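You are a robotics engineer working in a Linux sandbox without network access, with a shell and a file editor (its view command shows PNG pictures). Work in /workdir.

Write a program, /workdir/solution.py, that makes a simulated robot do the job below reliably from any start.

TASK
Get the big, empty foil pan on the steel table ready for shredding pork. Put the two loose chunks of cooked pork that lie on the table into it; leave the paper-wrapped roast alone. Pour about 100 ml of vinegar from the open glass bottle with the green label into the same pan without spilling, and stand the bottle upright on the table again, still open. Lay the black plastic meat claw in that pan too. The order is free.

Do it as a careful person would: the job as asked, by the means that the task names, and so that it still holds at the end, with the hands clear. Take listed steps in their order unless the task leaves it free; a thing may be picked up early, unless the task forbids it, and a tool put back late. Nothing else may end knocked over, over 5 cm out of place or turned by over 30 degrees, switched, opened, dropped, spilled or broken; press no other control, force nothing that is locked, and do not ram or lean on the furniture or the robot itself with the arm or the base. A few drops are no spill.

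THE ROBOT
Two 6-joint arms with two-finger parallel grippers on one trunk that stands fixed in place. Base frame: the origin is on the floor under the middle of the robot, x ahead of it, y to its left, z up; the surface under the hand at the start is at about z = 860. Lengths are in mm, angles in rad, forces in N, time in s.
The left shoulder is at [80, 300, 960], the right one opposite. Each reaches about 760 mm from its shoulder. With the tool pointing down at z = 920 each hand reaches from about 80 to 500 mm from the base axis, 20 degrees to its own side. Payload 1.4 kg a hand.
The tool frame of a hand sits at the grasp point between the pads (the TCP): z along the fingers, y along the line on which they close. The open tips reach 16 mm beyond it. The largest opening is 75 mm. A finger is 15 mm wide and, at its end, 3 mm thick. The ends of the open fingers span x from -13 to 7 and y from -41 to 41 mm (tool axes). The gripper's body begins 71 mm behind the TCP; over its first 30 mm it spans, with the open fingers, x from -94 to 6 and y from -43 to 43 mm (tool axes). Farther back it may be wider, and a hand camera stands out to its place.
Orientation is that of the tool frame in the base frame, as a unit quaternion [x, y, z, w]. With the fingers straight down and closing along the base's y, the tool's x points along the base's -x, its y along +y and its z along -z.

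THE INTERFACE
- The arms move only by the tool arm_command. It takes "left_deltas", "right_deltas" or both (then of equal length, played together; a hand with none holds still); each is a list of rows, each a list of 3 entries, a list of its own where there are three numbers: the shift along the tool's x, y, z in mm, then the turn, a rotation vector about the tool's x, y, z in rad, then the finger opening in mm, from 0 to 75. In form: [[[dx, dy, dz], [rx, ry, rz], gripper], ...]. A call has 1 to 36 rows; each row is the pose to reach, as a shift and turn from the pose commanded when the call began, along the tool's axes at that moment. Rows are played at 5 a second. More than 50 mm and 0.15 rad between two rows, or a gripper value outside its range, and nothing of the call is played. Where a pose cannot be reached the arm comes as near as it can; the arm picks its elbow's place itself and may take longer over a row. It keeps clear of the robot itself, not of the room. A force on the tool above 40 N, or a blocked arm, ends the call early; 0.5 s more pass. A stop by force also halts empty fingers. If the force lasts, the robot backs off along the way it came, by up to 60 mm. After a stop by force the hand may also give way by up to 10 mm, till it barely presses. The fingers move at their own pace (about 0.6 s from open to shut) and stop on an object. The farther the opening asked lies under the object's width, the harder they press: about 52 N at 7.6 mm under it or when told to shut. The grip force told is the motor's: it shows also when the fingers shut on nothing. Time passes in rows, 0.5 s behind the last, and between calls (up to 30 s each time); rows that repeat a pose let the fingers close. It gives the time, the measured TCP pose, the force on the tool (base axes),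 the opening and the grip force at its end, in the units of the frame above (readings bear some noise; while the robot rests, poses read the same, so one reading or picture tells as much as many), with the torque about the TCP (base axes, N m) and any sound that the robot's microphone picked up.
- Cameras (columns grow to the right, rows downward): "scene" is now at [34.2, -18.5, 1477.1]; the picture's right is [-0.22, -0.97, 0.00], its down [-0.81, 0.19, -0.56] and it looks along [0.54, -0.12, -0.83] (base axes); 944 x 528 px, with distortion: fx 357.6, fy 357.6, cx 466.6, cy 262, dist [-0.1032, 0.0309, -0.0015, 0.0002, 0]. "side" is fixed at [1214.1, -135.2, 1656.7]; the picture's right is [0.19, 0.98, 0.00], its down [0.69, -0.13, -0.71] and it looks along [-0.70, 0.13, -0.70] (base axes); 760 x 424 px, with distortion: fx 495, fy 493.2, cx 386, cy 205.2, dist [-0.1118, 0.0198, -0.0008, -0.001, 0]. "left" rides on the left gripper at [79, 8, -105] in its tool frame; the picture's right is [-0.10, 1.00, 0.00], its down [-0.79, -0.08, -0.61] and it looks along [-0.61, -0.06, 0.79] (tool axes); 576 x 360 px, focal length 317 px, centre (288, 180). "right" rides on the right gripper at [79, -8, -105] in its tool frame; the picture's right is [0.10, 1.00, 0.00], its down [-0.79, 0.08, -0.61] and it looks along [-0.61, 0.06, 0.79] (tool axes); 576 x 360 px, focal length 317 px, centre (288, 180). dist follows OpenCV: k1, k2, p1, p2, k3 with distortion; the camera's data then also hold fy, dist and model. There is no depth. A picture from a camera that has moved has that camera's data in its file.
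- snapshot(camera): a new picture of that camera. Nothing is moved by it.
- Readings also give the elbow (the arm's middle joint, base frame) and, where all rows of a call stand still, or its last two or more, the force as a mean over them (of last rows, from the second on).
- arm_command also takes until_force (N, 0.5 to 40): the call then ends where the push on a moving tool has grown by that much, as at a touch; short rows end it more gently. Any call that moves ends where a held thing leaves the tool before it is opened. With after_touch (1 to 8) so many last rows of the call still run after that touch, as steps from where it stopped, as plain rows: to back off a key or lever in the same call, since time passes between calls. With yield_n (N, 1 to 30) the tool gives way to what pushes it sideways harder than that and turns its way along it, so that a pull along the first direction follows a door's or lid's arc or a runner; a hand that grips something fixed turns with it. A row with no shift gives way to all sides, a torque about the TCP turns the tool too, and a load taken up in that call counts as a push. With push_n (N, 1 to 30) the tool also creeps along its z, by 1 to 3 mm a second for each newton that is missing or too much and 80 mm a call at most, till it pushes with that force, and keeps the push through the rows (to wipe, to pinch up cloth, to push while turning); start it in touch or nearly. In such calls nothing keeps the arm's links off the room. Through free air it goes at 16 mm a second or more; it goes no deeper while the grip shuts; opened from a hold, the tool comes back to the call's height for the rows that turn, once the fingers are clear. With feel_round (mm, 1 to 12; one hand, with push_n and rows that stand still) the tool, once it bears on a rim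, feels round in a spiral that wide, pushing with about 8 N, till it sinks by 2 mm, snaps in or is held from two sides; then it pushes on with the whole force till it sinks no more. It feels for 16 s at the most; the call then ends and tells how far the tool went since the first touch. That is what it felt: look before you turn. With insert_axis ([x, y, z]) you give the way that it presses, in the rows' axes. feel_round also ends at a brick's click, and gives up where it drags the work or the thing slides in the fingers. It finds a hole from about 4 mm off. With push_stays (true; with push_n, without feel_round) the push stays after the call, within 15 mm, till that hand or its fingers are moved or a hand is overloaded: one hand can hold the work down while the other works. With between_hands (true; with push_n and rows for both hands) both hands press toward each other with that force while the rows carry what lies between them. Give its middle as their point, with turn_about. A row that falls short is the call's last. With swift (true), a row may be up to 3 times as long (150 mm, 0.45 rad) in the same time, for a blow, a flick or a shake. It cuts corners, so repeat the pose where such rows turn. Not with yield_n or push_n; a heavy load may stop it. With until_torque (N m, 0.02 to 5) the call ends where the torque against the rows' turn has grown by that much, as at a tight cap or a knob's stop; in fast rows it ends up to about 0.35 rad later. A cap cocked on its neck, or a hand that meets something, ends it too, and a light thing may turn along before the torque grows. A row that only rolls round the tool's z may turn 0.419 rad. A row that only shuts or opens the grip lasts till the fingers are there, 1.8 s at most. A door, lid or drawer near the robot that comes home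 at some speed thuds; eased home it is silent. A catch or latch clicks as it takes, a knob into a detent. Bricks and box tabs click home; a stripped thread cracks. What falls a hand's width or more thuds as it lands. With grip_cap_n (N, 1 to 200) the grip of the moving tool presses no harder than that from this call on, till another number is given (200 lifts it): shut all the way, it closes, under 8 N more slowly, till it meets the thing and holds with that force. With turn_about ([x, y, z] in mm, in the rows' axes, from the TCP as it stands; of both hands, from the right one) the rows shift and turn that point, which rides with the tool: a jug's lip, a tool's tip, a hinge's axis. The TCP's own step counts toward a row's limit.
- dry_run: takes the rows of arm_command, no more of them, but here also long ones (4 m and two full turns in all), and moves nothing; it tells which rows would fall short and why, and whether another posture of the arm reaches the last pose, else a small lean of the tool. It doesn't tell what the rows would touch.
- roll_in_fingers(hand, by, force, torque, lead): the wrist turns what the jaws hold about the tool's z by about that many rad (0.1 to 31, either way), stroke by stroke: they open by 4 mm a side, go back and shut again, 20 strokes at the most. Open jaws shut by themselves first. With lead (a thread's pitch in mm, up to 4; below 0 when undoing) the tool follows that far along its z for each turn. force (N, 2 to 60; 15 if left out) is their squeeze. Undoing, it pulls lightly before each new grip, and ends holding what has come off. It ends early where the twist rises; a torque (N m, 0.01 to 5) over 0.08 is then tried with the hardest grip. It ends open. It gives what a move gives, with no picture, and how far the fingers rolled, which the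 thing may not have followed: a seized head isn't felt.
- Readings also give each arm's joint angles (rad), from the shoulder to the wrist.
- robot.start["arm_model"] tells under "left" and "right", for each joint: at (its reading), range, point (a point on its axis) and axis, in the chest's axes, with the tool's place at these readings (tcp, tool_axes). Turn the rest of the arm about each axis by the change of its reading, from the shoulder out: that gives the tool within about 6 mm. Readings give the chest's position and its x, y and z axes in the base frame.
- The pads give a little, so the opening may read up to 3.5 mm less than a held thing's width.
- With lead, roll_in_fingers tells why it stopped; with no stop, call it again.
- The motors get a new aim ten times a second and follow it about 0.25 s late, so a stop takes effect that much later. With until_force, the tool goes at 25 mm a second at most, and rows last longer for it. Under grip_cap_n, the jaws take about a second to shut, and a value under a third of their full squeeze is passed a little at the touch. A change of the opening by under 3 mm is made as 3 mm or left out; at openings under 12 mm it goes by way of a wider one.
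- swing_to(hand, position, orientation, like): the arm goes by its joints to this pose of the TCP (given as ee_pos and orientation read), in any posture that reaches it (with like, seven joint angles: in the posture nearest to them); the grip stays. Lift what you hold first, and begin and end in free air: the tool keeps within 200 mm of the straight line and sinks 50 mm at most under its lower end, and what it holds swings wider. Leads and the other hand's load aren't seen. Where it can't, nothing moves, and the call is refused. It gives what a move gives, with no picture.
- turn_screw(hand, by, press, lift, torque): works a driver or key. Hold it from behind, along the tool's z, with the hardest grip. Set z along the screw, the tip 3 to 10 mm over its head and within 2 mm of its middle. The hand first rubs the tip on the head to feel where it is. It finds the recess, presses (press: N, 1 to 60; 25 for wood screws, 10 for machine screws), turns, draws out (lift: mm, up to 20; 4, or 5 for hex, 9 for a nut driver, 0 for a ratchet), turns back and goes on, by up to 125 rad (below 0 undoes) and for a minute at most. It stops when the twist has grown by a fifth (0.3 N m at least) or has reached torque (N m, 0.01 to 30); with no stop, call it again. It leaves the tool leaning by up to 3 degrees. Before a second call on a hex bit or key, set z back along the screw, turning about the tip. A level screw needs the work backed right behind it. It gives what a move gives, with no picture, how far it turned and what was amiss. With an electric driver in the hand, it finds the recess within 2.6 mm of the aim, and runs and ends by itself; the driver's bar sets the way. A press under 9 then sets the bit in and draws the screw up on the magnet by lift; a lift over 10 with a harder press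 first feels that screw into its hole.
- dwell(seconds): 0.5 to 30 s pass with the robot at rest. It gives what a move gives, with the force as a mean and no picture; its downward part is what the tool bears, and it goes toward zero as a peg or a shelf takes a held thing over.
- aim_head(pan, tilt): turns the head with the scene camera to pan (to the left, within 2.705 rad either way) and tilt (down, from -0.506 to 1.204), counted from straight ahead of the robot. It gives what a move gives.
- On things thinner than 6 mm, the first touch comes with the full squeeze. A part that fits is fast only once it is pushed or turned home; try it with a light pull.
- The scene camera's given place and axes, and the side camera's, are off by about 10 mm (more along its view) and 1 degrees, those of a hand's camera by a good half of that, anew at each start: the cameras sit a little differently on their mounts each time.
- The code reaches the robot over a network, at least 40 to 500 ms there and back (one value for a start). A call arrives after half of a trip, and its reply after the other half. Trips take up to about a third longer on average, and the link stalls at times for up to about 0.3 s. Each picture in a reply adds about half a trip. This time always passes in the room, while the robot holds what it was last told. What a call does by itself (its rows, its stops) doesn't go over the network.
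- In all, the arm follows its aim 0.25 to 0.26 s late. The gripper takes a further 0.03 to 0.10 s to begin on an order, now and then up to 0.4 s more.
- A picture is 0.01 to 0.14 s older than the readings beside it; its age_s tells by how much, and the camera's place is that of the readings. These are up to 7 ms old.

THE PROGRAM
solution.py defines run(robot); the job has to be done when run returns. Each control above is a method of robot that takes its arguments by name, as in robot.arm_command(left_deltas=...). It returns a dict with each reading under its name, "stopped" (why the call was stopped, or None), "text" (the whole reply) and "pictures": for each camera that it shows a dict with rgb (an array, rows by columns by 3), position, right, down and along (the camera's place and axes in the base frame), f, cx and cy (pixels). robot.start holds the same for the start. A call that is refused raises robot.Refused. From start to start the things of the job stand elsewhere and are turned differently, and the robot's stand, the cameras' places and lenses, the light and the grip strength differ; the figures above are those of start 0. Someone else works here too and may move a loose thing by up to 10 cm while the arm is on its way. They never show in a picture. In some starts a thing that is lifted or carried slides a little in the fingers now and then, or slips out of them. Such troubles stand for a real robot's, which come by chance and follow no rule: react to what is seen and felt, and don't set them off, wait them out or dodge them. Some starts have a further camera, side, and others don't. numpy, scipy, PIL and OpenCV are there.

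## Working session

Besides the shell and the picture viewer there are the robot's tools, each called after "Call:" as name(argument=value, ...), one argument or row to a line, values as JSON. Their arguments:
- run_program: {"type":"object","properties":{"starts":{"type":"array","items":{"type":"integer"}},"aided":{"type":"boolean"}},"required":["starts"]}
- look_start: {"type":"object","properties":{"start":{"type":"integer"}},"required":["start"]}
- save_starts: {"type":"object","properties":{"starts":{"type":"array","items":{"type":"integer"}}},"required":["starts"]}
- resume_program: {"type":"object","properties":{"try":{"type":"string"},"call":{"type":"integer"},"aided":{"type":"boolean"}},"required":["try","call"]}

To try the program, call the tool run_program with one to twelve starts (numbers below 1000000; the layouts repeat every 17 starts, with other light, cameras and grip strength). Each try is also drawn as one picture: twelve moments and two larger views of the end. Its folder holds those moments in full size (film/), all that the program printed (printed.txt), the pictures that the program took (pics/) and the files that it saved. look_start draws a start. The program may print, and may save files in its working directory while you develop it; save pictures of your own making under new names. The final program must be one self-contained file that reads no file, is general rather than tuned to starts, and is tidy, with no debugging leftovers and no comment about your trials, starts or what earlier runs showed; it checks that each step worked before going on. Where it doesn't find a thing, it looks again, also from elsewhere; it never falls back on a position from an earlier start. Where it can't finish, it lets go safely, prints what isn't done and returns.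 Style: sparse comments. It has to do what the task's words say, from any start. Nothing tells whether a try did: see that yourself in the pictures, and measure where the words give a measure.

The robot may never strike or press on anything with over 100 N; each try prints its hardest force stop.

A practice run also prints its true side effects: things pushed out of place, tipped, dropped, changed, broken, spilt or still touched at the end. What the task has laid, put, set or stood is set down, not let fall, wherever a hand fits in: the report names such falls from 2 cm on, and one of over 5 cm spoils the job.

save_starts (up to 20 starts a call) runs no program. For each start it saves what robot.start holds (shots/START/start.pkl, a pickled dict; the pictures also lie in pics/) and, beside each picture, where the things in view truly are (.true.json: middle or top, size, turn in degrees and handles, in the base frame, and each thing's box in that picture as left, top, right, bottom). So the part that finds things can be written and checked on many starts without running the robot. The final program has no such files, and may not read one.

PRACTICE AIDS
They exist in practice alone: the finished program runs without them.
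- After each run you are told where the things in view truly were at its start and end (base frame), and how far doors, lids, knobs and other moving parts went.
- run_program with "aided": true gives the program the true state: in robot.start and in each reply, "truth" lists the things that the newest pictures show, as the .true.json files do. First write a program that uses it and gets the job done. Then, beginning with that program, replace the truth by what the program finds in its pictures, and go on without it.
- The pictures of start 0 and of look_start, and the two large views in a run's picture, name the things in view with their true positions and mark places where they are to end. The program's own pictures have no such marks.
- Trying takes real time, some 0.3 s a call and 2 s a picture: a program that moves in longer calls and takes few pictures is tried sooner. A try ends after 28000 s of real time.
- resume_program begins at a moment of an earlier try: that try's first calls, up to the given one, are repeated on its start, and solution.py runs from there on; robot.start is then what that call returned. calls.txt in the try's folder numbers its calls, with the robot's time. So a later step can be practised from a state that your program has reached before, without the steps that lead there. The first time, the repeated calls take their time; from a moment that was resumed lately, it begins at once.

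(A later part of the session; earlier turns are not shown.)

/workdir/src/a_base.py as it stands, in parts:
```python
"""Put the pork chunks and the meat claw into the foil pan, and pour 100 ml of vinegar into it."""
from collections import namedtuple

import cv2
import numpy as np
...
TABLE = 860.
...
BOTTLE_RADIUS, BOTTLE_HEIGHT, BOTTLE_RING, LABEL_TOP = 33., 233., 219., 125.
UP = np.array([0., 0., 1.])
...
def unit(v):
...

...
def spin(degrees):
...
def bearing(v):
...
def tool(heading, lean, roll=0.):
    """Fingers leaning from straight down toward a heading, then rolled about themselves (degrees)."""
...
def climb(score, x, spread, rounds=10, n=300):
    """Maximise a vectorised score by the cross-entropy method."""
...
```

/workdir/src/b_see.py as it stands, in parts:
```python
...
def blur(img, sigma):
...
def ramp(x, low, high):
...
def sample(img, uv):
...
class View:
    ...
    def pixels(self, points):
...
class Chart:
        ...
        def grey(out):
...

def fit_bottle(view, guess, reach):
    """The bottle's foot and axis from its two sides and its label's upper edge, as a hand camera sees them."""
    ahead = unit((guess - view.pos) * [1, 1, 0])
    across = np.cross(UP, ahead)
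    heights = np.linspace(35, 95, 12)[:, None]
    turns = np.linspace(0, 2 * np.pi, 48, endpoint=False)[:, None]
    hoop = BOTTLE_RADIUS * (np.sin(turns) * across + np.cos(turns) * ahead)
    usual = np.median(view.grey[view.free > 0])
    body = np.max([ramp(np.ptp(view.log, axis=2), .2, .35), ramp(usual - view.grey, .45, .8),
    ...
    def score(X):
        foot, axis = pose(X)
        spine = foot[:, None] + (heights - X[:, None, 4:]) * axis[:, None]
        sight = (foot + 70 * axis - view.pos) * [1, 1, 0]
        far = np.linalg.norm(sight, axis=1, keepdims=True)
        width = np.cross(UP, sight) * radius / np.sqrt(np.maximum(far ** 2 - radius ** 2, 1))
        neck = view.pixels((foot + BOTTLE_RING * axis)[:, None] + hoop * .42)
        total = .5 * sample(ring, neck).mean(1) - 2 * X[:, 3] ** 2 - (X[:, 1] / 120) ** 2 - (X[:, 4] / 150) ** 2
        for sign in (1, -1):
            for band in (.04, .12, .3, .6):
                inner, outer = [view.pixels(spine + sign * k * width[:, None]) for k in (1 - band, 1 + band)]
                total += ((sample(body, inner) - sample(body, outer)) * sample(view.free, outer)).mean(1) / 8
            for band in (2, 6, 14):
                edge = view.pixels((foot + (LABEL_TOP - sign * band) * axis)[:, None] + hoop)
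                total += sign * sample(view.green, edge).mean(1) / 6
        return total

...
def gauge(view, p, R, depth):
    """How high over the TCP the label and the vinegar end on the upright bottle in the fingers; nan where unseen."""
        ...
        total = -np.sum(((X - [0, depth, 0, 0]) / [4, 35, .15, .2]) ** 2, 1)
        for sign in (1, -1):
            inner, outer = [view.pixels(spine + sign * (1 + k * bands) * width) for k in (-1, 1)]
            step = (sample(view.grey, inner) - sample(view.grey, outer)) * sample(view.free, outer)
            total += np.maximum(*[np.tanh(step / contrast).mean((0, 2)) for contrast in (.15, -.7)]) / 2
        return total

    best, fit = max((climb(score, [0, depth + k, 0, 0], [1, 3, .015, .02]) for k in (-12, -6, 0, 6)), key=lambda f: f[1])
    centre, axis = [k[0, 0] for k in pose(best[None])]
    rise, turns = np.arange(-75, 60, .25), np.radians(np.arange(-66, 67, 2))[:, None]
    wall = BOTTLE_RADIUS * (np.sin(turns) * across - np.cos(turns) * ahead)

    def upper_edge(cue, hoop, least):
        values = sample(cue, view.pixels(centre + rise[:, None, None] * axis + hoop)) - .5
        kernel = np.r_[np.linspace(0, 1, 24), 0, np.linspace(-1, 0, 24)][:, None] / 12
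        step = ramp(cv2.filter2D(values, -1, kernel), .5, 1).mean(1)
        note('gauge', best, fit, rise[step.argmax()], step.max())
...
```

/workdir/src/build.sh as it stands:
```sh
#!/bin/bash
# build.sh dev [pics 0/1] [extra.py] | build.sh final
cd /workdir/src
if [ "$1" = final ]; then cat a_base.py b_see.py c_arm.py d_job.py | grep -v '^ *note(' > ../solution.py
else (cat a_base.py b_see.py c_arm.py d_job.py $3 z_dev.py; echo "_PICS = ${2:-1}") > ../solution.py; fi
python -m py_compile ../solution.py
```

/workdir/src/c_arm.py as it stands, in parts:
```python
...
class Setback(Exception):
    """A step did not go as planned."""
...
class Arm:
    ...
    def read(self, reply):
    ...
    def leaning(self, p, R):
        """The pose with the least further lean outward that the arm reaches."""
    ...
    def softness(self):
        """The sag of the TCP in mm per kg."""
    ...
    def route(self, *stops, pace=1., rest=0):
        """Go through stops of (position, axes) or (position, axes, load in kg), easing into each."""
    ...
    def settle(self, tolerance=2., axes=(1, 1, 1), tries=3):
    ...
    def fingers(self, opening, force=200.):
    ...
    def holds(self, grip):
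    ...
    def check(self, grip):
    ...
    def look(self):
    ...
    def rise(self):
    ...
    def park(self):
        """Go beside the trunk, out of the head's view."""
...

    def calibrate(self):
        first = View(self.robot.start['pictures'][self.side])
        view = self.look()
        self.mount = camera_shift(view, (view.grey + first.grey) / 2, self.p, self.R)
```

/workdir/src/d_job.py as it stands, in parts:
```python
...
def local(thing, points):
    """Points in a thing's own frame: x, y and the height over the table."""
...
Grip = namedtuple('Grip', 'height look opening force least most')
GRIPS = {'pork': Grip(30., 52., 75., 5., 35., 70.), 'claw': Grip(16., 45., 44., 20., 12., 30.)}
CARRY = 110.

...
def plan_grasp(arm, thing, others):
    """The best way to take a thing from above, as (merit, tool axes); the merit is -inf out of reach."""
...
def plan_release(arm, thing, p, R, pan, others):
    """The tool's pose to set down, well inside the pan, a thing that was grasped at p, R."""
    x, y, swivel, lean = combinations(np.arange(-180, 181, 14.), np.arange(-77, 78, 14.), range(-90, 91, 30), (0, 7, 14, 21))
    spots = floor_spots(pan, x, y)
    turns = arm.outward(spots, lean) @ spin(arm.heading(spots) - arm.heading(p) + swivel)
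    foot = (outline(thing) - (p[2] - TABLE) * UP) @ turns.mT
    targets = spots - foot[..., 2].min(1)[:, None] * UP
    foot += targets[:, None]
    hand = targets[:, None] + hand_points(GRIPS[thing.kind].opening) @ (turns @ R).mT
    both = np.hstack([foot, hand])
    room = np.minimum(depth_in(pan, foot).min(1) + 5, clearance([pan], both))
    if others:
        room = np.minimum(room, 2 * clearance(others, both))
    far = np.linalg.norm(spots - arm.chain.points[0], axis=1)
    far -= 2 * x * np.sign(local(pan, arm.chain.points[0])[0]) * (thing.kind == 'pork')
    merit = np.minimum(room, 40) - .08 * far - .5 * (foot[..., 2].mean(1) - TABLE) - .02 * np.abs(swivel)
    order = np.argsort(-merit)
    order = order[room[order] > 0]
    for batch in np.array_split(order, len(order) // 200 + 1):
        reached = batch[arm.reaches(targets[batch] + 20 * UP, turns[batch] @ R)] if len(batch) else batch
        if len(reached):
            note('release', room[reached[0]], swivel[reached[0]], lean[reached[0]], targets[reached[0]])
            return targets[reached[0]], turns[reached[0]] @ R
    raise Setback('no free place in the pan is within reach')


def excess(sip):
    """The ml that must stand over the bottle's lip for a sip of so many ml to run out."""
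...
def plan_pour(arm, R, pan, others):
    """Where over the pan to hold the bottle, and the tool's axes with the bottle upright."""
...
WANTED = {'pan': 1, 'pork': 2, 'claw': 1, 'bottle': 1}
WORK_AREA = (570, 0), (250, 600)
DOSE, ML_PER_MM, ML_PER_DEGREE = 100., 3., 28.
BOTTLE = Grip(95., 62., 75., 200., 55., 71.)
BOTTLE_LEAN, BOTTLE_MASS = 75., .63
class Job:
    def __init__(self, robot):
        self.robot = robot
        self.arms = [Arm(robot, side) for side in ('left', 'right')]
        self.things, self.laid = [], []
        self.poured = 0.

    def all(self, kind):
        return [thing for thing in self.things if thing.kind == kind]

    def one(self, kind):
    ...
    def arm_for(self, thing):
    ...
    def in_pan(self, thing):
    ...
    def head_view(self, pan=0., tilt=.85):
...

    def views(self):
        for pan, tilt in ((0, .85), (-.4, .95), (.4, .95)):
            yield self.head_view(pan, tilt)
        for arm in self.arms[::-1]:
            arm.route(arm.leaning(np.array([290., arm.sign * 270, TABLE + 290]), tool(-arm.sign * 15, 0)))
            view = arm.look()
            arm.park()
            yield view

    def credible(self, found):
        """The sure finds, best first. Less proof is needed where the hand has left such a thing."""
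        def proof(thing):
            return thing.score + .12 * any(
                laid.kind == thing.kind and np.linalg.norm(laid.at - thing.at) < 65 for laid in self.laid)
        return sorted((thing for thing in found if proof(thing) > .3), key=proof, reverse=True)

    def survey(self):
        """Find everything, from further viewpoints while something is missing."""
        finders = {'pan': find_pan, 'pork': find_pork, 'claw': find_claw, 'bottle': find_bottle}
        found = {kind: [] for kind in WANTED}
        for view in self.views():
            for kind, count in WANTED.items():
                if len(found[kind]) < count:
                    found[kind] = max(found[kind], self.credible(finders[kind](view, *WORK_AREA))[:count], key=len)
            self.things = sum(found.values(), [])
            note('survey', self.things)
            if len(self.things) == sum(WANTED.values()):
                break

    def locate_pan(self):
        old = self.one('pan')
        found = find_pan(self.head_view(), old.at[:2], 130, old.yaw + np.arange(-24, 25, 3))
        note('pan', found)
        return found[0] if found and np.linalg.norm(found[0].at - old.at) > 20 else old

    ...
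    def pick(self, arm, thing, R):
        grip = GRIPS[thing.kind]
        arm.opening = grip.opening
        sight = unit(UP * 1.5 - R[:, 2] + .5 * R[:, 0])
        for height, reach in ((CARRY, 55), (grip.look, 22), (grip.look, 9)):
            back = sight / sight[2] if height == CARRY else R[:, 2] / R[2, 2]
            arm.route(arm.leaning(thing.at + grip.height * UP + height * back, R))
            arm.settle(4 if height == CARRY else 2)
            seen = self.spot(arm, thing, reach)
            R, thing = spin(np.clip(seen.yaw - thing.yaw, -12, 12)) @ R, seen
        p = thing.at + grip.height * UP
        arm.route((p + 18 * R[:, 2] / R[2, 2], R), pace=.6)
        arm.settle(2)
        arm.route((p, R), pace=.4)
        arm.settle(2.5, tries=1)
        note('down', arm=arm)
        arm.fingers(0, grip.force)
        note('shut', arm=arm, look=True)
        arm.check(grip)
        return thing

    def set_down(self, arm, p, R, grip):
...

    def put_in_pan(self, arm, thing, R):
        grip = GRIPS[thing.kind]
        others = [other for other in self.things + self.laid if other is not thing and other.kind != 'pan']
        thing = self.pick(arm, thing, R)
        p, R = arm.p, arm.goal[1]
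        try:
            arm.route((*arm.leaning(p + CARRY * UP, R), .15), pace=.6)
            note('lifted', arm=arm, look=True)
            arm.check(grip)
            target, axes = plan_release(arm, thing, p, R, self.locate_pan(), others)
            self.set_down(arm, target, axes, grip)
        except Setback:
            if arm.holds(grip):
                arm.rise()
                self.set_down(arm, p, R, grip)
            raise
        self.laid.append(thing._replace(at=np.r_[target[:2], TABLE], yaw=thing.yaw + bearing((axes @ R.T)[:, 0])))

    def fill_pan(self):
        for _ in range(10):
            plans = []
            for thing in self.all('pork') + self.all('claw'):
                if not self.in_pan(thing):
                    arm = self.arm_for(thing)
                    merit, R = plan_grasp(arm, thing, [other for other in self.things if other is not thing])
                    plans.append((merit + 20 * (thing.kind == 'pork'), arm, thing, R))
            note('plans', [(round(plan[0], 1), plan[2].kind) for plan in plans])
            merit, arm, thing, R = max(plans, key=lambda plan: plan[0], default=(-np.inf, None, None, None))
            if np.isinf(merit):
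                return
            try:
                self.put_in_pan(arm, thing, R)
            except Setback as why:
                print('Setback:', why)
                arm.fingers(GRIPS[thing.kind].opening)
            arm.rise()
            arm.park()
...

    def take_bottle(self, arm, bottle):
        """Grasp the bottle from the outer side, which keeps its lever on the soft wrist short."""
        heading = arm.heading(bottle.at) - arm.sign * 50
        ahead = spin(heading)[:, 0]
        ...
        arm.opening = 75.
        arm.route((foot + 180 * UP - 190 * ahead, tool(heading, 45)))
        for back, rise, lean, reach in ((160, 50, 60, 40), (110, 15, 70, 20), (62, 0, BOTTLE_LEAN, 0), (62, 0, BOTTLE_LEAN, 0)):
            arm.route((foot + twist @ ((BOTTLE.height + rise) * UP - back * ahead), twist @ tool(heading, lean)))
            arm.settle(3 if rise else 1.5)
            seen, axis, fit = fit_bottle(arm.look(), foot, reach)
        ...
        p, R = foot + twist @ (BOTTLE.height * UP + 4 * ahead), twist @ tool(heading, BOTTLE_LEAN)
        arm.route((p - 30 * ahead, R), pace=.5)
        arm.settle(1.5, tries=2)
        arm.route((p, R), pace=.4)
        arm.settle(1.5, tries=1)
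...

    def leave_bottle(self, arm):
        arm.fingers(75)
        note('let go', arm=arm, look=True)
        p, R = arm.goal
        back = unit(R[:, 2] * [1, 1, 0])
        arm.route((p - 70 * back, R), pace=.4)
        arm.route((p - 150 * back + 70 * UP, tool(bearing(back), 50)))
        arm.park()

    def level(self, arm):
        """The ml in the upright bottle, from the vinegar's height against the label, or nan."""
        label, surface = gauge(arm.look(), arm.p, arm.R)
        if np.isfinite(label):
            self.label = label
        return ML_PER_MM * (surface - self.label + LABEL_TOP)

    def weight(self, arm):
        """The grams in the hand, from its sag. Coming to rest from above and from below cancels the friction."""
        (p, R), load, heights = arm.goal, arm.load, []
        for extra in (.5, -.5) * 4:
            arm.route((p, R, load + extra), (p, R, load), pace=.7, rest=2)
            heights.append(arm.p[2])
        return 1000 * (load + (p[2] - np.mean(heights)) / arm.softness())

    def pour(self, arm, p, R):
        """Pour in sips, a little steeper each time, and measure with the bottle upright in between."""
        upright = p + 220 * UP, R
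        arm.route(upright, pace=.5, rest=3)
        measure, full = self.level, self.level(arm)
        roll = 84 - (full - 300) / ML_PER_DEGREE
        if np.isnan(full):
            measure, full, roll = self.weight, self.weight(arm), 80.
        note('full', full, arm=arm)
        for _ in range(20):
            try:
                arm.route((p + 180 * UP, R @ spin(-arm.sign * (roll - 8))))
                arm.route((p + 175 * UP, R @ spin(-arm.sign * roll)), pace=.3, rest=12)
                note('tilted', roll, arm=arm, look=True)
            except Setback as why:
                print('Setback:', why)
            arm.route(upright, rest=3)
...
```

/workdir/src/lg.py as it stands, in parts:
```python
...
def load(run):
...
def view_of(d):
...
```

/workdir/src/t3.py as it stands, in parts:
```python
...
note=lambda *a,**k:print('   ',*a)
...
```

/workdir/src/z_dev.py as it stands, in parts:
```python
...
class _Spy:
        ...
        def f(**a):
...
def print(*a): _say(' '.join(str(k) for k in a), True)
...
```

```bash
cd /workdir/src && python - <<'E'
s=open('d_job.py').read()
s=s.replace("GRIPS = {'pork': Grip(30., 52., 75., 5., 35., 70.), 'claw': Grip(16., 45., 44., 20., 12., 30.)}\nCARRY = 110.",
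"GRIPS = {'pork': Grip(30., 52., 75., 12., 35., 70.), 'claw': Grip(16., 45., 44., 20., 12., 30.)}\nOVERLOOK, CARRY = 110., 135.")
s=s.replace("""    far -= 2 * x * np.sign(local(pan, arm.chain.points[0])[0]) * (thing.kind == 'pork')
    merit = np.minimum(room, 40) - .08 * far""","""    if thing.kind == 'pork':  # Keep to the near end, which leaves the middle to the claw.
        far -= 4 * x * np.sign(local(pan, arm.chain.points[0])[0])
    merit = np.minimum(room, 40) - .08 * far""")

old=s[s.index("    def views(self)"):s.index("    def locate_pan(self)")]
new='''    def views(self):
        """Viewpoints in turn, each with the part of the table that it shows well."""
        for pan, tilt in ((0, .85), (-.4, .95), (.4, .95)):
            yield self.head_view(pan, tilt), (570, 0), (250, 600)
        for arm in self.arms[::-1]:
            arm.route(arm.leaning(np.array([290., arm.sign * 270, TABLE + 290]), tool(-arm.sign * 15, 0)))
            view = arm.look()
            arm.park()
            yield view, (520, arm.sign * 200), (200, 300)

    def credible(self, found):
        """The sure finds, best first. Less proof is needed where the hand has left such a thing."""
        def proof(thing):
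            return thing.score + .12 * any(
                laid.kind == thing.kind and np.linalg.norm(laid.at - thing.at) < 65 for laid in self.laid)
        return sorted((thing for thing in found if proof(thing) > .3), key=proof, reverse=True)

    def survey(self, kinds=tuple(WANTED)):
        """Find these kinds of things anew, from further viewpoints while something is missing."""
        finders = {'pan': find_pan, 'pork': find_pork, 'claw': find_claw, 'bottle': find_bottle}
        found = {kind: [] if kind in kinds else self.all(kind) for kind in WANTED}
        for view, centre, reach in self.views():
            for kind in kinds:
                if len(found[kind]) < WANTED[kind]:
                    seen = self.credible(finders[kind](view, centre, reach))[:WANTED[kind]]
                    found[kind] = max(found[kind], seen, key=len)
            self.things = sum(found.values(), [])
            note('survey', self.things)
            if all(len(found[kind]) == WANTED[kind] for kind in kinds):
                break

'''
s=s.replace(old,new).replace("WORK_AREA = (570, 0), (250, 600)\n","")
s=s.replace("for height, reach in ((CARRY, 55),","for height, reach in ((OVERLOOK, 55),").replace("if height == CARRY else","if height == OVERLOOK else")

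old=s[s.index("    def put_in_pan(self"):s.index("    def take_bottle(self")]
new='''    def put_in_pan(self, arm, thing, R):
        grip = GRIPS[thing.kind]
        others = [other for other in self.things + self.laid if other is not thing and other.kind != 'pan']
        thing = self.pick(arm, thing, R)
        p, R = arm.p, arm.goal[1]
        try:
            arm.route((*arm.leaning(p + CARRY * UP, R), .15), pace=.6)
            note('lifted', arm=arm, look=True)
            arm.check(grip)
            target, axes = plan_release(arm, thing, p, R, self.locate_pan(), others)
            self.set_down(arm, target, axes, grip)
        except Setback:
            if arm.holds(grip):
                arm.rise()
                self.set_down(arm, p, R, grip)
            raise
        self.laid.append(thing._replace(at=np.r_[target[:2], TABLE], yaw=thing.yaw + bearing((axes @ R.T)[:, 0])))

    def fill_pan(self):
        for _ in range(10):
            plans = []
            for thing in self.all('pork') + self.all('claw'):
                if not self.in_pan(thing):
                    arm = self.arm_for(thing)
                    merit, R = plan_grasp(arm, thing, [other for other in self.things if other is not thing])
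                    plans.append((merit + 20 * (thing.kind == 'pork'), arm, thing, R))
            note('plans', [(round(plan[0], 1), plan[2].kind) for plan in plans])
            merit, arm, thing, R = max(plans, key=lambda plan: plan[0], default=(-np.inf, None, None, None))
            if np.isinf(merit):
                return
            self.attempt(self.put_in_pan, arm, thing, R)
            self.attempt(arm.let_go, GRIPS[thing.kind], tries=2)
            self.attempt(arm.withdraw, tries=3)
            self.survey()

'''
s=s.replace(old,new)
s=s.replace('''    def all(self, kind):''','''    def attempt(self, step, *args, tries=1):
        for _ in range(tries):
            try:
                step(*args)
                return True
            except (Setback, self.robot.Refused) as why:
                print('Setback:', why)
        return False

    def all(self, kind):''')
s=s.replace('''        self.poured = 0.
''','''        self.full, self.poured = np.nan, 0.
        self.depth = self.label = 0.
''')

old=s[s.index("    def leave_bottle(self"):]
new='''    def leave_bottle(self, arm):
        arm.fingers(75)
        note('let go', arm=arm, look=True)
        p, R = arm.goal
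        back = unit(R[:, 2] * [1, 1, 0])
        arm.route((p - 70 * back, R, 0), pace=.4)
        arm.route((p - 150 * back + 70 * UP, tool(bearing(back), 50)))

    def level(self, arm):
        """The ml in the upright bottle, from the vinegar's height against the label, or nan."""
        self.depth, label, surface = gauge(arm.look(), arm.p, arm.R, self.depth)
        if np.isfinite(label):
            self.label = label
        return ML_PER_MM * (surface - self.label + LABEL_TOP)

    def weight(self, arm):
        """The grams in the hand, from its sag. Coming to rest from above and from below cancels the friction."""
        (p, R), load, heights = arm.goal, arm.load, []
        for extra in (.5, -.5) * 4:
            arm.route((p, R, load + extra), (p, R, load), pace=.7, rest=2)
            heights.append(arm.p[2])
        return 1000 * (load + (p[2] - np.mean(heights)) / arm.softness())

    def check_seat(self, arm):
        arm.check(BOTTLE)
        if self.depth < -24 or self.label < LABEL_TOP - BOTTLE.height - 24:
            raise Setback('the bottle has slid in the fingers')

    def tip(self, arm, p, R, roll):
        arm.route((p + 180 * UP, R @ spin(-arm.sign * (roll - 8))))
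        arm.route((p + 175 * UP, R @ spin(-arm.sign * roll)), pace=.3, rest=12)
        note('tilted', roll, arm=arm, look=True)

    def pour(self, arm, p, R):
        """Pour in sips, a little steeper each time, and measure with the bottle upright in between."""
        upright = p + 220 * UP, R
        arm.route(upright, pace=.5, rest=3)
        measure, amount = self.level, self.level(arm)
        roll = 84 - (amount - 300) / ML_PER_DEGREE
        if np.isnan(amount):
            measure, amount, roll = self.weight, self.weight(arm), 80.
        full = amount + self.poured
        note('full', full, arm=arm)
        for _ in range(20):
            self.check_seat(arm)
            self.attempt(self.tip, arm, p, R, roll)
            arm.route(upright, rest=3)
            arm.check(BOTTLE)
            sip = full - measure(arm) - self.poured
            if np.isnan(sip):
                raise Setback('the level of the vinegar is out of sight')
            self.poured += sip
            arm.load -= sip / 1000
            note('sip', roll, sip, self.poured, arm=arm)
            if self.poured > DOSE - 6:
                return
            sip = max(sip, 0)
            roll += min(3, (excess(.8 * (DOSE - self.poured)) - excess(sip) + sip) / ML_PER_DEGREE)

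    def lift_and_pour(self, arm, p, R):
        arm.route((p, R, BOTTLE_MASS - self.poured / 1000), (p + 135 * UP, R), pace=.5)
        self.level(arm)
        note('bottle lifted', arm=arm)
        self.check_seat(arm)
        self.pour(arm, *plan_pour(arm, R, self.locate_pan(), self.all('pork') + self.all('claw')))

    def stand_bottle(self, arm, p, R):
        if np.linalg.norm((arm.p - p)[:2]) > 30:
            arm.route((np.r_[arm.goal[0][:2], max(arm.goal[0][2], p[2] + 135)], arm.goal[1]), (p + 135 * UP, R), pace=.5)
        arm.route((p + 25 * UP, R), pace=.5)
        arm.settle(3)
        note('above stand', arm=arm, look=True)
        arm.route((p, R), pace=.2)
        arm.route((p, R, 0), pace=.4)
        arm.settle(2, axes=(1, 1, 0))
        note('stood', arm=arm, look=True)

    def add_vinegar(self):
        for _ in range(5):
            bottle = self.one('bottle')
            arm = self.arm_for(bottle)
            if self.attempt(self.take_bottle, arm, bottle):
                p, R = arm.p, arm.R
                self.depth, self.label = 0., LABEL_TOP - BOTTLE.height
                self.level(arm)
                label, arm.trim[:] = self.label, 0
                self.attempt(self.lift_and_pour, arm, p, R)
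                if arm.holds(BOTTLE):
                    self.level(arm)
                    self.attempt(self.stand_bottle, arm, p + (label - self.label) * UP, R, tries=2)
            self.attempt(self.leave_bottle, arm, tries=2)
            self.attempt(arm.withdraw, tries=3)
            self.survey(('pan', 'bottle'))
            if self.poured > DOSE - 15:
                return

    def prepare(self):
        for arm in self.arms:
            arm.withdraw()
            arm.calibrate()
        self.survey()

    def undone(self):
        laid = [thing.kind for thing in self.things if self.all('pan') and self.in_pan(thing)]
        steps = {'both chunks of pork in the pan': laid.count('pork') == 2, 'the claw in the pan': 'claw' in laid,
                 f'100 ml of vinegar in the pan ({self.poured:.0f} ml poured)': abs(self.poured - DOSE) < 20,
                 'the bottle upright on the table': self.all('bottle')}
        return [step for step, done in steps.items() if not done]


def run(robot):
    job = Job(robot)
    job.attempt(job.prepare, tries=2)
    job.attempt(job.fill_pan)
    job.attempt(job.add_vinegar)
    print('Not done: ' + '; '.join(job.undone()) if job.undone() else f'Done, with {job.poured:.0f} ml of vinegar.')
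'''
s=s.replace(old,new).replace("self.full, self.poured = np.nan, 0.\n        self.depth = self.label = 0.","self.poured = self.depth = self.label = 0.")
open('d_job.py','w').write(s)

s=open('c_arm.py').read()
s=s.replace('''    def calibrate(self):''','''    def withdraw(self):
        self.rise()
        self.park()

    def let_go(self, grip):
        """Lower what is still held to the height it was taken at, and open."""
        p, R = self.goal
        if self.holds(grip) and p[2] > TABLE + grip.height:
            with suppress(Setback):
                self.route((np.r_[p[:2], TABLE + grip.height], R, 0), pace=.3)
        if self.opening == 0:
            self.fingers(grip.opening)

    def calibrate(self):''')
open('c_arm.py','w').write(s)
s=open('a_base.py').read()
s=s.replace("from collections import namedtuple\n","from collections import namedtuple\nfrom contextlib import suppress\n")
open('a_base.py','w').write(s)
E
./build.sh final && python t3.py
```

```text
pork 12.3 12.0 [-0.97839227  0.00229931 -0.20674446] [492. -45. 890.] 0.19
pork 12.2 12.0 [-0.97911406 -0.00449281 -0.2032621 ] [478.         39.        895.1211568] 0.14
claw 10.7 12.0 [-0.13725004  0.99036699 -0.01832093] [604.          -3.         884.48275726] 0.11
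[437.05095334 -13.44250399 860.        ] -80.0 [0.9078392 0.4139332 0.0669873] 0.25583386421203613
pork 12.0 12.0 [-0.98080953  0.00714729 -0.19483731] [492.         -45.         898.61206582] 0.14
pork 12.3 12.0 [-0.97821062  0.00117179 -0.20761169] [464.          25.         903.27491591] 0.14
claw 10.5 12.0 [-0.14124623  0.98976647  0.02029359] [590.         -31.         881.38587451] 0.24
[603.14149619 -16.17271935 860.        ] -70.0 [0.82216834 0.56528924 0.0669873 ] 0.2571587562561035
pork 12.2 12.0 [-0.97869051 -0.00340135 -0.20531271] [492. -45. 890.] 0.13
pork 11.9 12.0 [-0.9822951  -0.00856919 -0.18714408] [478.          39.         894.99172818] 0.13
claw 10.9 12.0 [-0.13323712  0.98944253 -0.05702065] [604.         -17.         879.13770229] 0.11
[435. -10. 860.] -90.0 [0.96592583 0.25       0.0669873 ] 0.24795961380004883
```

```bash
cd /workdir/src && python - <<'E'
s=open('d_job.py').read()
old=s[s.index("    def stand_bottle(self"):s.index("        arm.route((p + 25 * UP, R), pace=.5)\n        arm.settle(3)\n        note('above")]
new='''    def stand_bottle(self, arm, p, R, label):
        """Set the bottle down where it was taken, allowing for how far it has slid since."""
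        if np.linalg.norm((arm.p - p)[:2]) > 30:
            upright = spin(bearing(arm.R[:, 2]) - bearing(R[:, 2])) @ R
            arm.route((np.r_[arm.goal[0][:2], p[2] + 135], upright), (p + 135 * UP, R), pace=.5)
        self.level(arm)
        p = p + (label - self.label) * UP
'''
s=s.replace(old,new)
s=s.replace("""                    self.level(arm)
                    self.attempt(self.stand_bottle, arm, p + (label - self.label) * UP, R, tries=2)""","""                    self.attempt(self.stand_bottle, arm, p, R, label, tries=2)""")
open('d_job.py','w').write(s)
E
cat > x2.py <<'E'

_pp = plan_pour
def plan_pour(arm, R, pan, others): return _pp(arm, R, pan._replace(at=pan.at + [0, 400, 0]), [])
Job.fill_pan = lambda s: None
E
./build.sh dev 1 x2.py
```

```text
(no output)
```

Call:
run_program(
  starts=[2],
  aided=true,
)

```text
start 2: the program ran to its end; ended at 152 s after 80 calls; force stops 0; side effects: spilled 95 ml or g; something was spilt; picture: runs/013_start2/film.png
truly, at the start (base frame, mm): piece of pork middle [436.0, -260.0, 885.0], turned 0.0 degrees; big foil pan middle [630.0, -10.0, 900.0], turned 0.0 degrees; piece of pork middle [432.0, -380.0, 887.0], turned 0.0 degrees; condiment bottle middle [550.0, 280.0, 976.0], turned 0.0 degrees; carving table top [800.0, 250.0, 860.0], turned 0.0 degrees; meat claw middle [632.0, -266.0, 871.0], turned 8.0 degrees; lid middle [420.0, 250.0, 869.0], turned 0.0 degrees; middle table drawer middle [511.0, 250.0, 719.0], slid to 0.0 (shut 0.0, open 380.0); right table drawer middle [511.0, -440.0, 719.0], slid to 0.0 (shut 0.0, open 380.0); kitchen scale middle [700.0, -470.0, 869.0], turned -90.0 degrees
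truly, at the end (base frame, mm): piece of pork middle [436.0, -260.0, 885.0], turned 0.0 degrees; big foil pan middle [630.0, -10.0, 900.0], turned 0.0 degrees; piece of pork middle [432.0, -380.0, 887.0], turned 0.0 degrees; condiment bottle middle [554.0, 282.0, 976.0], turned 0.0 degrees; carving table top [800.0, 250.0, 860.0], turned 0.0 degrees; meat claw middle [632.0, -266.0, 871.0], turned 8.0 degrees; lid middle [420.0, 250.0, 869.0], turned 0.0 degrees; right table drawer middle [511.0, -440.0, 719.0], slid to 0.0 (shut 0.0, open 380.0); kitchen scale tare button middle [614.0, -525.0, 879.0], slid to -0.0 (shut 0.0, open 2.0)
truly, parts that move: middle table drawer slides from 0 (shut) to 380 (open) mm: 0 at the start, 0 to 0 on the way, 0 at the end; right table drawer slides from 0 (shut) to 380 (open) mm: 0 at the start, 0 to 0 on the way, 0 at the end; kitchen scale tare button slides from 0 (shut) to 2 (open) mm: -0 at the start, -0 to -0 on the way, -0 at the end
Not done: both chunks of pork in the pan; the claw in the pan
```

```bash
cd /workdir && grep -vE "^#[0-9]+ t[0-9]+ (bottle \[|tilted)" runs/013_start2/notes.txt | cut -c1-170
```

```text
#8 t11 survey [pan(621,-2 y0 s0.72) pork(432,-368 y6 s0.41) pork(415,-245 y6 s0.40) claw(567,-252 y6 s0.46) bottle(546,279 y0 s0.74)]
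#27 t34 bottle shut  | p[547.1 280.9 979.2] e[2.2 0.2 1.1] r[ 0.2 -0.2  0.1] w64.5 f60 load0.000
#28 t34 gauge [-0.34  3.    0.01 -0.01] 0.596 15.250 0.193
#28 t34 gauge [-0.34  3.    0.01 -0.01] 0.596 5.000 0.308
#30 t38 gauge [-0.35  3.28  0.01 -0.  ] 0.635 15.250 0.218
#30 t38 gauge [-0.35  3.28  0.01 -0.  ] 0.635 4.750 0.322
#30 t38 bottle lifted  | p[ 547.   280.4 1107.1] e[-0.1 -0.5 -7.1] r[-0.3  1.1 -0. ] w64.5 f60 load0.630
#32 t40 pan [pan(622,-3 y1 s0.73)]
#32 t40 pour at 74.911 [721.21 438.27 860.  ] [634.43 334.85 860.  ] -40
#34 t43 gauge [-0.2   0.95  0.    0.  ] 0.515 14.000 0.206
#34 t43 gauge [-0.2   0.95  0.    0.  ] 0.515 3.500 0.325
#34 t43 full 343.500 | p[ 632.3  331.1 1081.5] e[-2.1 -3.8  1.5] r[ 0.1 -0.  -0.2] w64.5 f60 load0.630
#39 t57 gauge [-0.49  2.7   0.02 -0.01] 0.530 15.250 0.225
#39 t57 gauge [-0.49  2.7   0.02 -0.01] 0.530 4.500 0.324
#39 t57 sip 82.446 0.750 0.750 | p[ 637.8  337.  1066.4] e[  3.4   2.1 -13.6] r[-0.5  1.6  0.4] w64.5 f60 load0.629
#44 t71 gauge [-0.46  3.01  0.02 -0.01] 0.530 15.250 0.229
#44 t71 gauge [-0.46  3.01  0.02 -0.01] 0.530 4.500 0.317
#44 t71 sip 85.446 0.000 0.750 | p[ 637.3  335.3 1068.4] e[  2.9   0.4 -11.6] r[-0.5  1.6  0.3] w64.5 f60 load0.629
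#49 t85 gauge [-0.53  2.78  0.02 -0.01] 0.520 15.750 0.226
#49 t85 gauge [-0.53  2.78  0.02 -0.01] 0.520 5.000 0.319
#49 t85 sip 88.446 0.000 0.750 | p[ 638.4  337.7 1068.7] e[  4.    2.8 -11.3] r[-0.3  1.1  0.5] w64.5 f60 load0.629
#54 t99 gauge [-0.55  3.07  0.01 -0.01] 0.524 15.500 0.218
#54 t99 gauge [-0.55  3.07  0.01 -0.01] 0.524 -2.000 0.296
#54 t99 sip 91.446 20.250 21.000 | p[ 638.9  336.5 1068.3] e[  4.5   1.6 -11.7] r[-0.3  1.1  0.3] w64.5 f60 load0.609
#59 t114 gauge [-0.41  3.21  0.01 -0.01] 0.527 15.500 0.223
#59 t114 gauge [-0.41  3.21  0.01 -0.01] 0.527 -17.000 0.435
#59 t114 sip 94.006 45.000 66.000 | p[ 637.4  336.3 1072.7] e[ 3.   1.4 -7.3] r[-0.4  0.6  0.1] w64.5 f59 load0.564
#64 t129 gauge [-0.39  2.77  0.02 -0.01] 0.475 15.500 0.217
#64 t129 gauge [-0.39  2.77  0.02 -0.01] 0.475 -26.750 0.553
#64 t129 sip 94.843 29.250 95.250 | p[ 636.9  336.9 1071.4] e[ 2.5  2.  -8.6] r[-0.4  0.9  0.2] w64.5 f59 load0.535
#66 t132 gauge [-0.45  2.54  0.01 -0.  ] 0.580 14.750 0.226
#66 t132 gauge [-0.45  2.54  0.01 -0.  ] 0.580 -27.000 0.544
#69 t135 above stand  | p[ 545.7  280.9 1002.4] e[-1.4  0.  -2.3] r[-0.1  0.6  0.1] w64.5 f59 load0.535
#72 t139 stood  | p[548.9 281.6 979.3] e[ 1.8  0.7 -0.4] r[ 0.2  0.1 -0. ] w64.5 f59 load0.000
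#74 t141 let go  | p[549.2 282.  979.6] e[ 2.1  1.1 -0.1] r[ 0.2 -0.   0.2] w75.0 f0 load0.000
#80 t152 survey [pan(622,-2 y0 s0.73) pork(432,-368 y6 s0.41) pork(415,-245 y6 s0.40) claw(567,-252 y6 s0.46) bottle(549,282 y0 s0.74)]
Not done: both chunks of pork in the pan; the claw in the pan
```

```bash
cd /workdir/src && cat > t11.py <<'E'
import sys
exec(open('lg.py').read())
def note(*a,**k): pass
for run in sys.argv[1:]:
    L=load(run); ds=[d for d in L if d['tag']=='bottle']; s=[d for d in L if d['tag']=='bottle shut'][0]
    dep,a,b=gauge(view_of(s),s['p'],s['R'],0); z=s['p'][2]+a-LABEL_TOP
    out=[]
    guess=np.r_[ds[0]['a'][0][:2],TABLE]
    for d,reach in zip(ds,(40,20,0,0)):
        guess,axis,fit=fit_bottle(view_of(d),guess,reach); out.append('%s fit %.2f'%((guess-np.r_[ds[-1]['a'][0][:2],z]).round(1),fit))
    print(run[8:],'foot z %.0f'%z,*out)
E
R="../runs/010_start12 ../runs/010_start7 ../runs/010_start2 ../runs/010_start3 ../runs/009_start0 ../runs/013_start2"; python t11.py $R; sed -i 's/edge = view.pixels((foot + (LABEL_TOP - sign \* band) \* axis)\[:, None\] + hoop)/edge = view.pixels((foot + (LABEL_TOP - sign * band) * axis)[:, None] + hoop[13:36])/' b_see.py; echo; python t11.py $R
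```

```text
010_start12 foot z 867 [ 3.6  3.9 -2.5] fit 1.08 [-0.2  0.5  3. ] fit 0.93 [-0.  -2.7  7.1] fit 0.93 [-1.7  2.5 10.7] fit 0.94
010_start7 foot z 843 [-15.4  -6.5  -0.7] fit 0.89 [-7.  -4.2  6.4] fit 0.79 [-2.5  1.9 15.8] fit 0.83 [-0.   0.  13.3] fit 0.82
010_start2 foot z 870 [ 0.6 11.8 -5.3] fit 1.07 [-1.   5.1  5.8] fit 0.77 [-3.2  2.9 12.6] fit 0.79 [ 0.2 -0.2 14.5] fit 0.76
010_start3 foot z 859 [-0.7  2.2 -3.4] fit 0.91 [-1.5  1.8  8.3] fit 0.78 [-0.2 -0.  16.5] fit 0.82 [-0.2 -0.5 14.6] fit 0.78
009_start0 foot z 865 [ 6.3 -2.1  5.9] fit 1.01 [ 2.8 -2.8  5.1] fit 0.88 [-0.6  0.4 12.9] fit 0.82 [-3.5  5.4  3.9] fit 0.83
013_start2 foot z 869 [ 4.9  6.3 -5.1] fit 1.08 [ 4.8 -1.1  6.2] fit 0.80 [ 0.8 -1.5 14.5] fit 0.85 [-5.7  4.9 12.2] fit 0.74

010_start12 foot z 867 [ 3.7  3.5 -2.6] fit 1.06 [ 1.5 -2.1 -4.4] fit 0.97 [-0.7 -3.  -1.3] fit 0.94 [ 0.8 -1.7 -1. ] fit 0.93
010_start7 foot z 843 [-15.5  -6.2  -0.3] fit 0.90 [-7.3 -4.8 -0.8] fit 0.81 [-5.1  3.3 -2.1] fit 0.85 [ 6.  -8.2  4.1] fit 0.74
010_start2 foot z 870 [ 0.5 11.8 -4.6] fit 1.06 [-0.6  2.7 -3.6] fit 0.83 [-4.4  2.2 -0.5] fit 0.72 [-3.6  2.   0.2] fit 0.69
010_start3 foot z 859 [-1.2  2.8 -3.1] fit 0.91 [ 0.4 -0.6 -1.5] fit 0.82 [ 7.1 -7.   4.7] fit 0.86 [ 30.5 -27.9  18.5] fit 0.91
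009_start0 foot z 865 [ 7.2 -2.9  4.9] fit 1.01 [ 0.8 -1.   3.7] fit 0.93 [-0.7  0.5 -2.6] fit 0.83 [-1.4  3.2 -1.9] fit 0.85
013_start2 foot z 869 [ 4.6  6.6 -4.7] fit 1.07 [ 3.8 -0.3 -4.4] fit 0.84 [-0.6  0.1 -4.4] fit 0.79 [ 7.5 -6.3  3.3] fit 0.58
```

```bash
cd /workdir/src && cp b_see.py ../dev/b_see_v4.py && python - <<'E'
s=open('b_see.py').read()
a=s.index("def fit_bottle"); b=s.index("    centre, axis = [k[0, 0]")
new='''def flanks(view, spine, axis, bands):
    """Pixels inside and outside the outline of a bottle round these points: by depth, side, band and point."""
    width = np.cross(axis, spine - view.pos)
    width /= np.sqrt(np.maximum(np.sum(width ** 2, 2, keepdims=True) / BOTTLE_RADIUS ** 2 - 1, .1))
    return view.pixels(spine + np.multiply.outer((1 + np.outer([-1, 1], bands))[:, None] * [[1], [-1]], width))


def flank_fit(view, spine, axis):
    """How well the outline lies on edges. The pale label stands out less than the dark vinegar."""
    inner, outer = flanks(view, spine, axis, (.008, .02, .04))
    step = (sample(view.grey, inner) - sample(view.grey, outer)) * sample(view.free, outer)
    return np.maximum(*[np.tanh(step / contrast).mean((1, 3)) for contrast in (.15, -.7)]).mean(0)


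def fit_bottle(view, guess, reach):
    """The bottle's foot and axis from its two sides and its label's upper edge, as a hand camera sees them."""
    ahead = unit((guess - view.pos) * [1, 1, 0])
    across = np.cross(UP, ahead)
    heights = np.linspace(35, 95, 12)[:, None]
    turns = np.linspace(0, 2 * np.pi, 48, endpoint=False)[:, None]
    hoop = BOTTLE_RADIUS * (np.sin(turns) * across + np.cos(turns) * ahead)
    usual = np.median(view.grey[view.free > 0])
    body = np.max([ramp(np.ptp(view.log, axis=2), .2, .35), ramp(usual - view.grey, .45, .8),
                   ramp(view.grey - usual, .15, .3)], 0)
    ring = blur(view.green, 2.5)

    def pose(X):
        axis = UP + X[:, 2:3] * across + X[:, 3:4] * ahead
        return (guess + X[:, :1] * across + X[:, 1:2] * ahead + 70 * (UP - axis) + X[:, 4:] * axis)[:, None], axis[:, None]

    def score(X):
        foot, axis = pose(X)
        spine = foot + (heights - X[:, None, 4:]) * axis
        inner, outer = flanks(view, spine, axis, (.04, .12, .3, .6))
        total = ((sample(body, inner) - sample(body, outer)) * sample(view.free, outer)).mean((0, 1, 3))
        total += .5 * flank_fit(view, spine, axis)
        total += .5 * sample(ring, view.pixels(foot + BOTTLE_RING * axis + .42 * hoop)).mean(1)
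        for band in (2, -2, 6, -6, 14, -14):
            edge = view.pixels(foot + (LABEL_TOP - band) * axis + hoop[13:36])
            total += np.sign(band) * sample(view.green, edge).mean(1) / 6
        return total - 2 * X[:, 3] ** 2 - np.sum((X[:, [1, 4]] / (45 + 2 * reach)) ** 2, 1)

    fits = [climb(score, [side, 0, 0, 0, 0], [12, 15, .06, .06, 15], 14) for side in np.arange(-reach, reach + 1, 20)]
    best, fit = max(fits, key=lambda f: f[1])
    foot, axis = pose(best[None])
    return foot[0, 0], unit(axis[0, 0]), fit


def gauge(view, p, R, depth):
    """On the upright bottle in the fingers: how far ahead of the TCP it is now, and how high over the TCP
    the label and the vinegar end (nan where unseen)."""
    across = R[:, 1]
    up = unit(UP - across * across[2])
    ahead = np.cross(across, up)
    heights = np.linspace(-57, -5, 30)[:, None]

    def pose(X):
        return (p + X[:, :1] * across + X[:, 1:2] * ahead)[:, None], (up + X[:, 2:3] * across + X[:, 3:] * ahead)[:, None]

    def score(X):
        centre, axis = pose(X)
        return flank_fit(view, centre + heights * axis, axis) - np.sum(((X - [0, depth, 0, 0]) / [4, 35, .15, .2]) ** 2, 1)

    best, fit = max((climb(score, [0, depth + k, 0, 0], [1, 3, .015, .02]) for k in (-12, -6, 0, 6)), key=lambda f: f[1])
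'''
open('b_see.py','w').write(s[:a]+new+s[b:])
s=open('t11.py').read().replace("np.r_[ds[-1]['a'][0][:2],z]","np.r_[(s['p']+dep*unit(s['R'][:,2]*[1,1,0]))[:2],z]"); open('t11.py','w').write(s)
E
R="../runs/010_start12 ../runs/010_start7 ../runs/010_start2 ../runs/010_start3 ../runs/009_start0 ../runs/013_start2"; time python t11.py $R;  python t9.py ../runs/010_start7 | cut -c1-110
```

```text
010_start12 foot z 867 [11.3 -3.6 -2.5] fit 1.37 [ 5.6 -4.6 -0.3] fit 1.34 [ 3.7 -2.1  1.1] fit 1.29 [ 5.  -1.3  1.2] fit 1.31
010_start7 foot z 843 [-22.2 -13.9  -0.4] fit 1.06 [-12.8 -15.2   1.6] fit 1.16 [-9.5 -8.7  3.1] fit 1.20 [-10.   -5.7   3.6] fit 1.09
010_start2 foot z 870 [ 7.2  3.  -4.8] fit 1.38 [ 3.7 -2.1 -1.8] fit 1.14 [ 1.8 -2.1 -0.9] fit 1.00 [ 0.9 -2.6  1. ] fit 0.93
010_start3 foot z 859 [-2.2 -6.1 -3.1] fit 1.22 [-1.5 -5.1 -0.1] fit 1.12 [-4.6 -3.7  2.9] fit 1.19 [-4.4 -4.1  3.4] fit 1.09
009_start0 foot z 865 [ 16.2 -15.7   5.3] fit 1.34 [ 6.7 -9.5  5.2] fit 1.24 [ 2.5 -3.9  2.5] fit 1.12 [ 4.1 -3.8  2. ] fit 1.25
013_start2 foot z 869 [ 6.6  0.7 -4.8] fit 1.38 [ 3.5 -4.3 -2. ] fit 1.12 [-1.4 -4.2 -0.2] fit 1.08 [ 0.1 -1.9 -0.2] fit 0.84
../runs/010_start7
bottle shut  [-0.55  0.08  1.42 -0.04] fit 0.54 label 16.2 level 2.0 diff 14.2 w 65.1 [0.12 0.27] true across 
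full         [-0.65 -0.24  1.09  0.17] fit 0.48 label 15.8 level 1.8 diff 14.0 w 65.1 [0.12 0.31] true across 
sip          [-0.65 -0.25  0.76  0.31] fit 0.50 label 15.8 level 1.8 diff 14.0 w 65.1 [0.11 0.34] true across 
sip          [-0.5  -0.7   1.09  0.13] fit 0.45 label 15.5 level 1.5 diff 14.0 w 65.1 [0.12 0.32] true across 
sip          [-0.58 -0.44  0.95  0.16] fit 0.49 label 15.8 level -2.8 diff 18.5 w 65.1 [0.13 0.36] true across
sip          [-0.61 -0.62  1.05  0.06] fit 0.47 label 15.5 level -20.8 diff 36.2 w 65.1 [0.12 0.35] true acros
sip          [-0.31 -1.95 -0.16  0.9 ] fit 0.46 label 14.2 level -34.2 diff 48.5 w 65.0 [0.11 0.28] true acros
sip          [-0.72 -1.   -0.27  1.18] fit 0.43 label 14.8 level -41.2 diff 56.0 w 65.0 [0.11 0.21] true acros
above stand  [-0.26 -0.7   0.77  0.  ] fit 0.51 label 15.8 level -41.2 diff 57.0 w 65.0 [0.12 0.25] true acros
real	0m10.386s
user	0m9.712s
sys	0m0.869s
```

```bash
cd /workdir/src && python - <<'E'
s=open('d_job.py').read()
s=s.replace("BOTTLE = Grip(95., 62., 75., 200., 55., 71.)","BOTTLE = Grip(103., 62., 75., 200., 55., 71.)")
s=s.replace("""        for back, rise, lean, reach in ((160, 50, 60, 40), (110, 15, 70, 20), (62, 0, BOTTLE_LEAN, 0), (62, 0, BOTTLE_LEAN, 0)):
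            arm.route((foot + twist @ ((BOTTLE.height + rise) * UP - back * ahead), twist @ tool(heading, lean)))
""","""        for back, rise, lean, reach in ((160, 50, 60, 40), (110, 15, 70, 20), (70, 0, BOTTLE_LEAN, 0),
                                        (46, 0, BOTTLE_LEAN, 0), (22, 0, BOTTLE_LEAN, 0)):
            arm.route((foot + twist @ ((BOTTLE.height + rise) * UP - back * ahead), twist @ tool(heading, lean)),
                      pace=1 if rise else .5)
""")
s=s.replace("""        arm.route((p - 30 * ahead, R), pace=.5)
        arm.settle(1.5, tries=2)
""","")
s=s.replace("self.label < LABEL_TOP - BOTTLE.height - 24:","abs(self.label - self.seat) > 20:")
s=s.replace("self.poured = self.depth = self.label = 0.","self.poured = 0.\n        self.depth = self.label = self.seat = 0.  # The bottle's place in the fingers; seat is the label's first.")
s=s.replace("label, arm.trim[:] = self.label, 0","self.seat, arm.trim[:] = self.label, 0").replace("self.stand_bottle, arm, p, R, label,","self.stand_bottle, arm, p, R,")
s=s.replace("def stand_bottle(self, arm, p, R, label):","def stand_bottle(self, arm, p, R):").replace("p = p + (label - self.label) * UP","p = p + (self.seat - self.label) * UP")
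s=s.replace("        thing = self.pick(arm, thing, R)\n","        note('pick', thing)\n        thing = self.pick(arm, thing, R)\n")
open('d_job.py','w').write(s)
E
./build.sh dev 1
```

```text
(no output)
```

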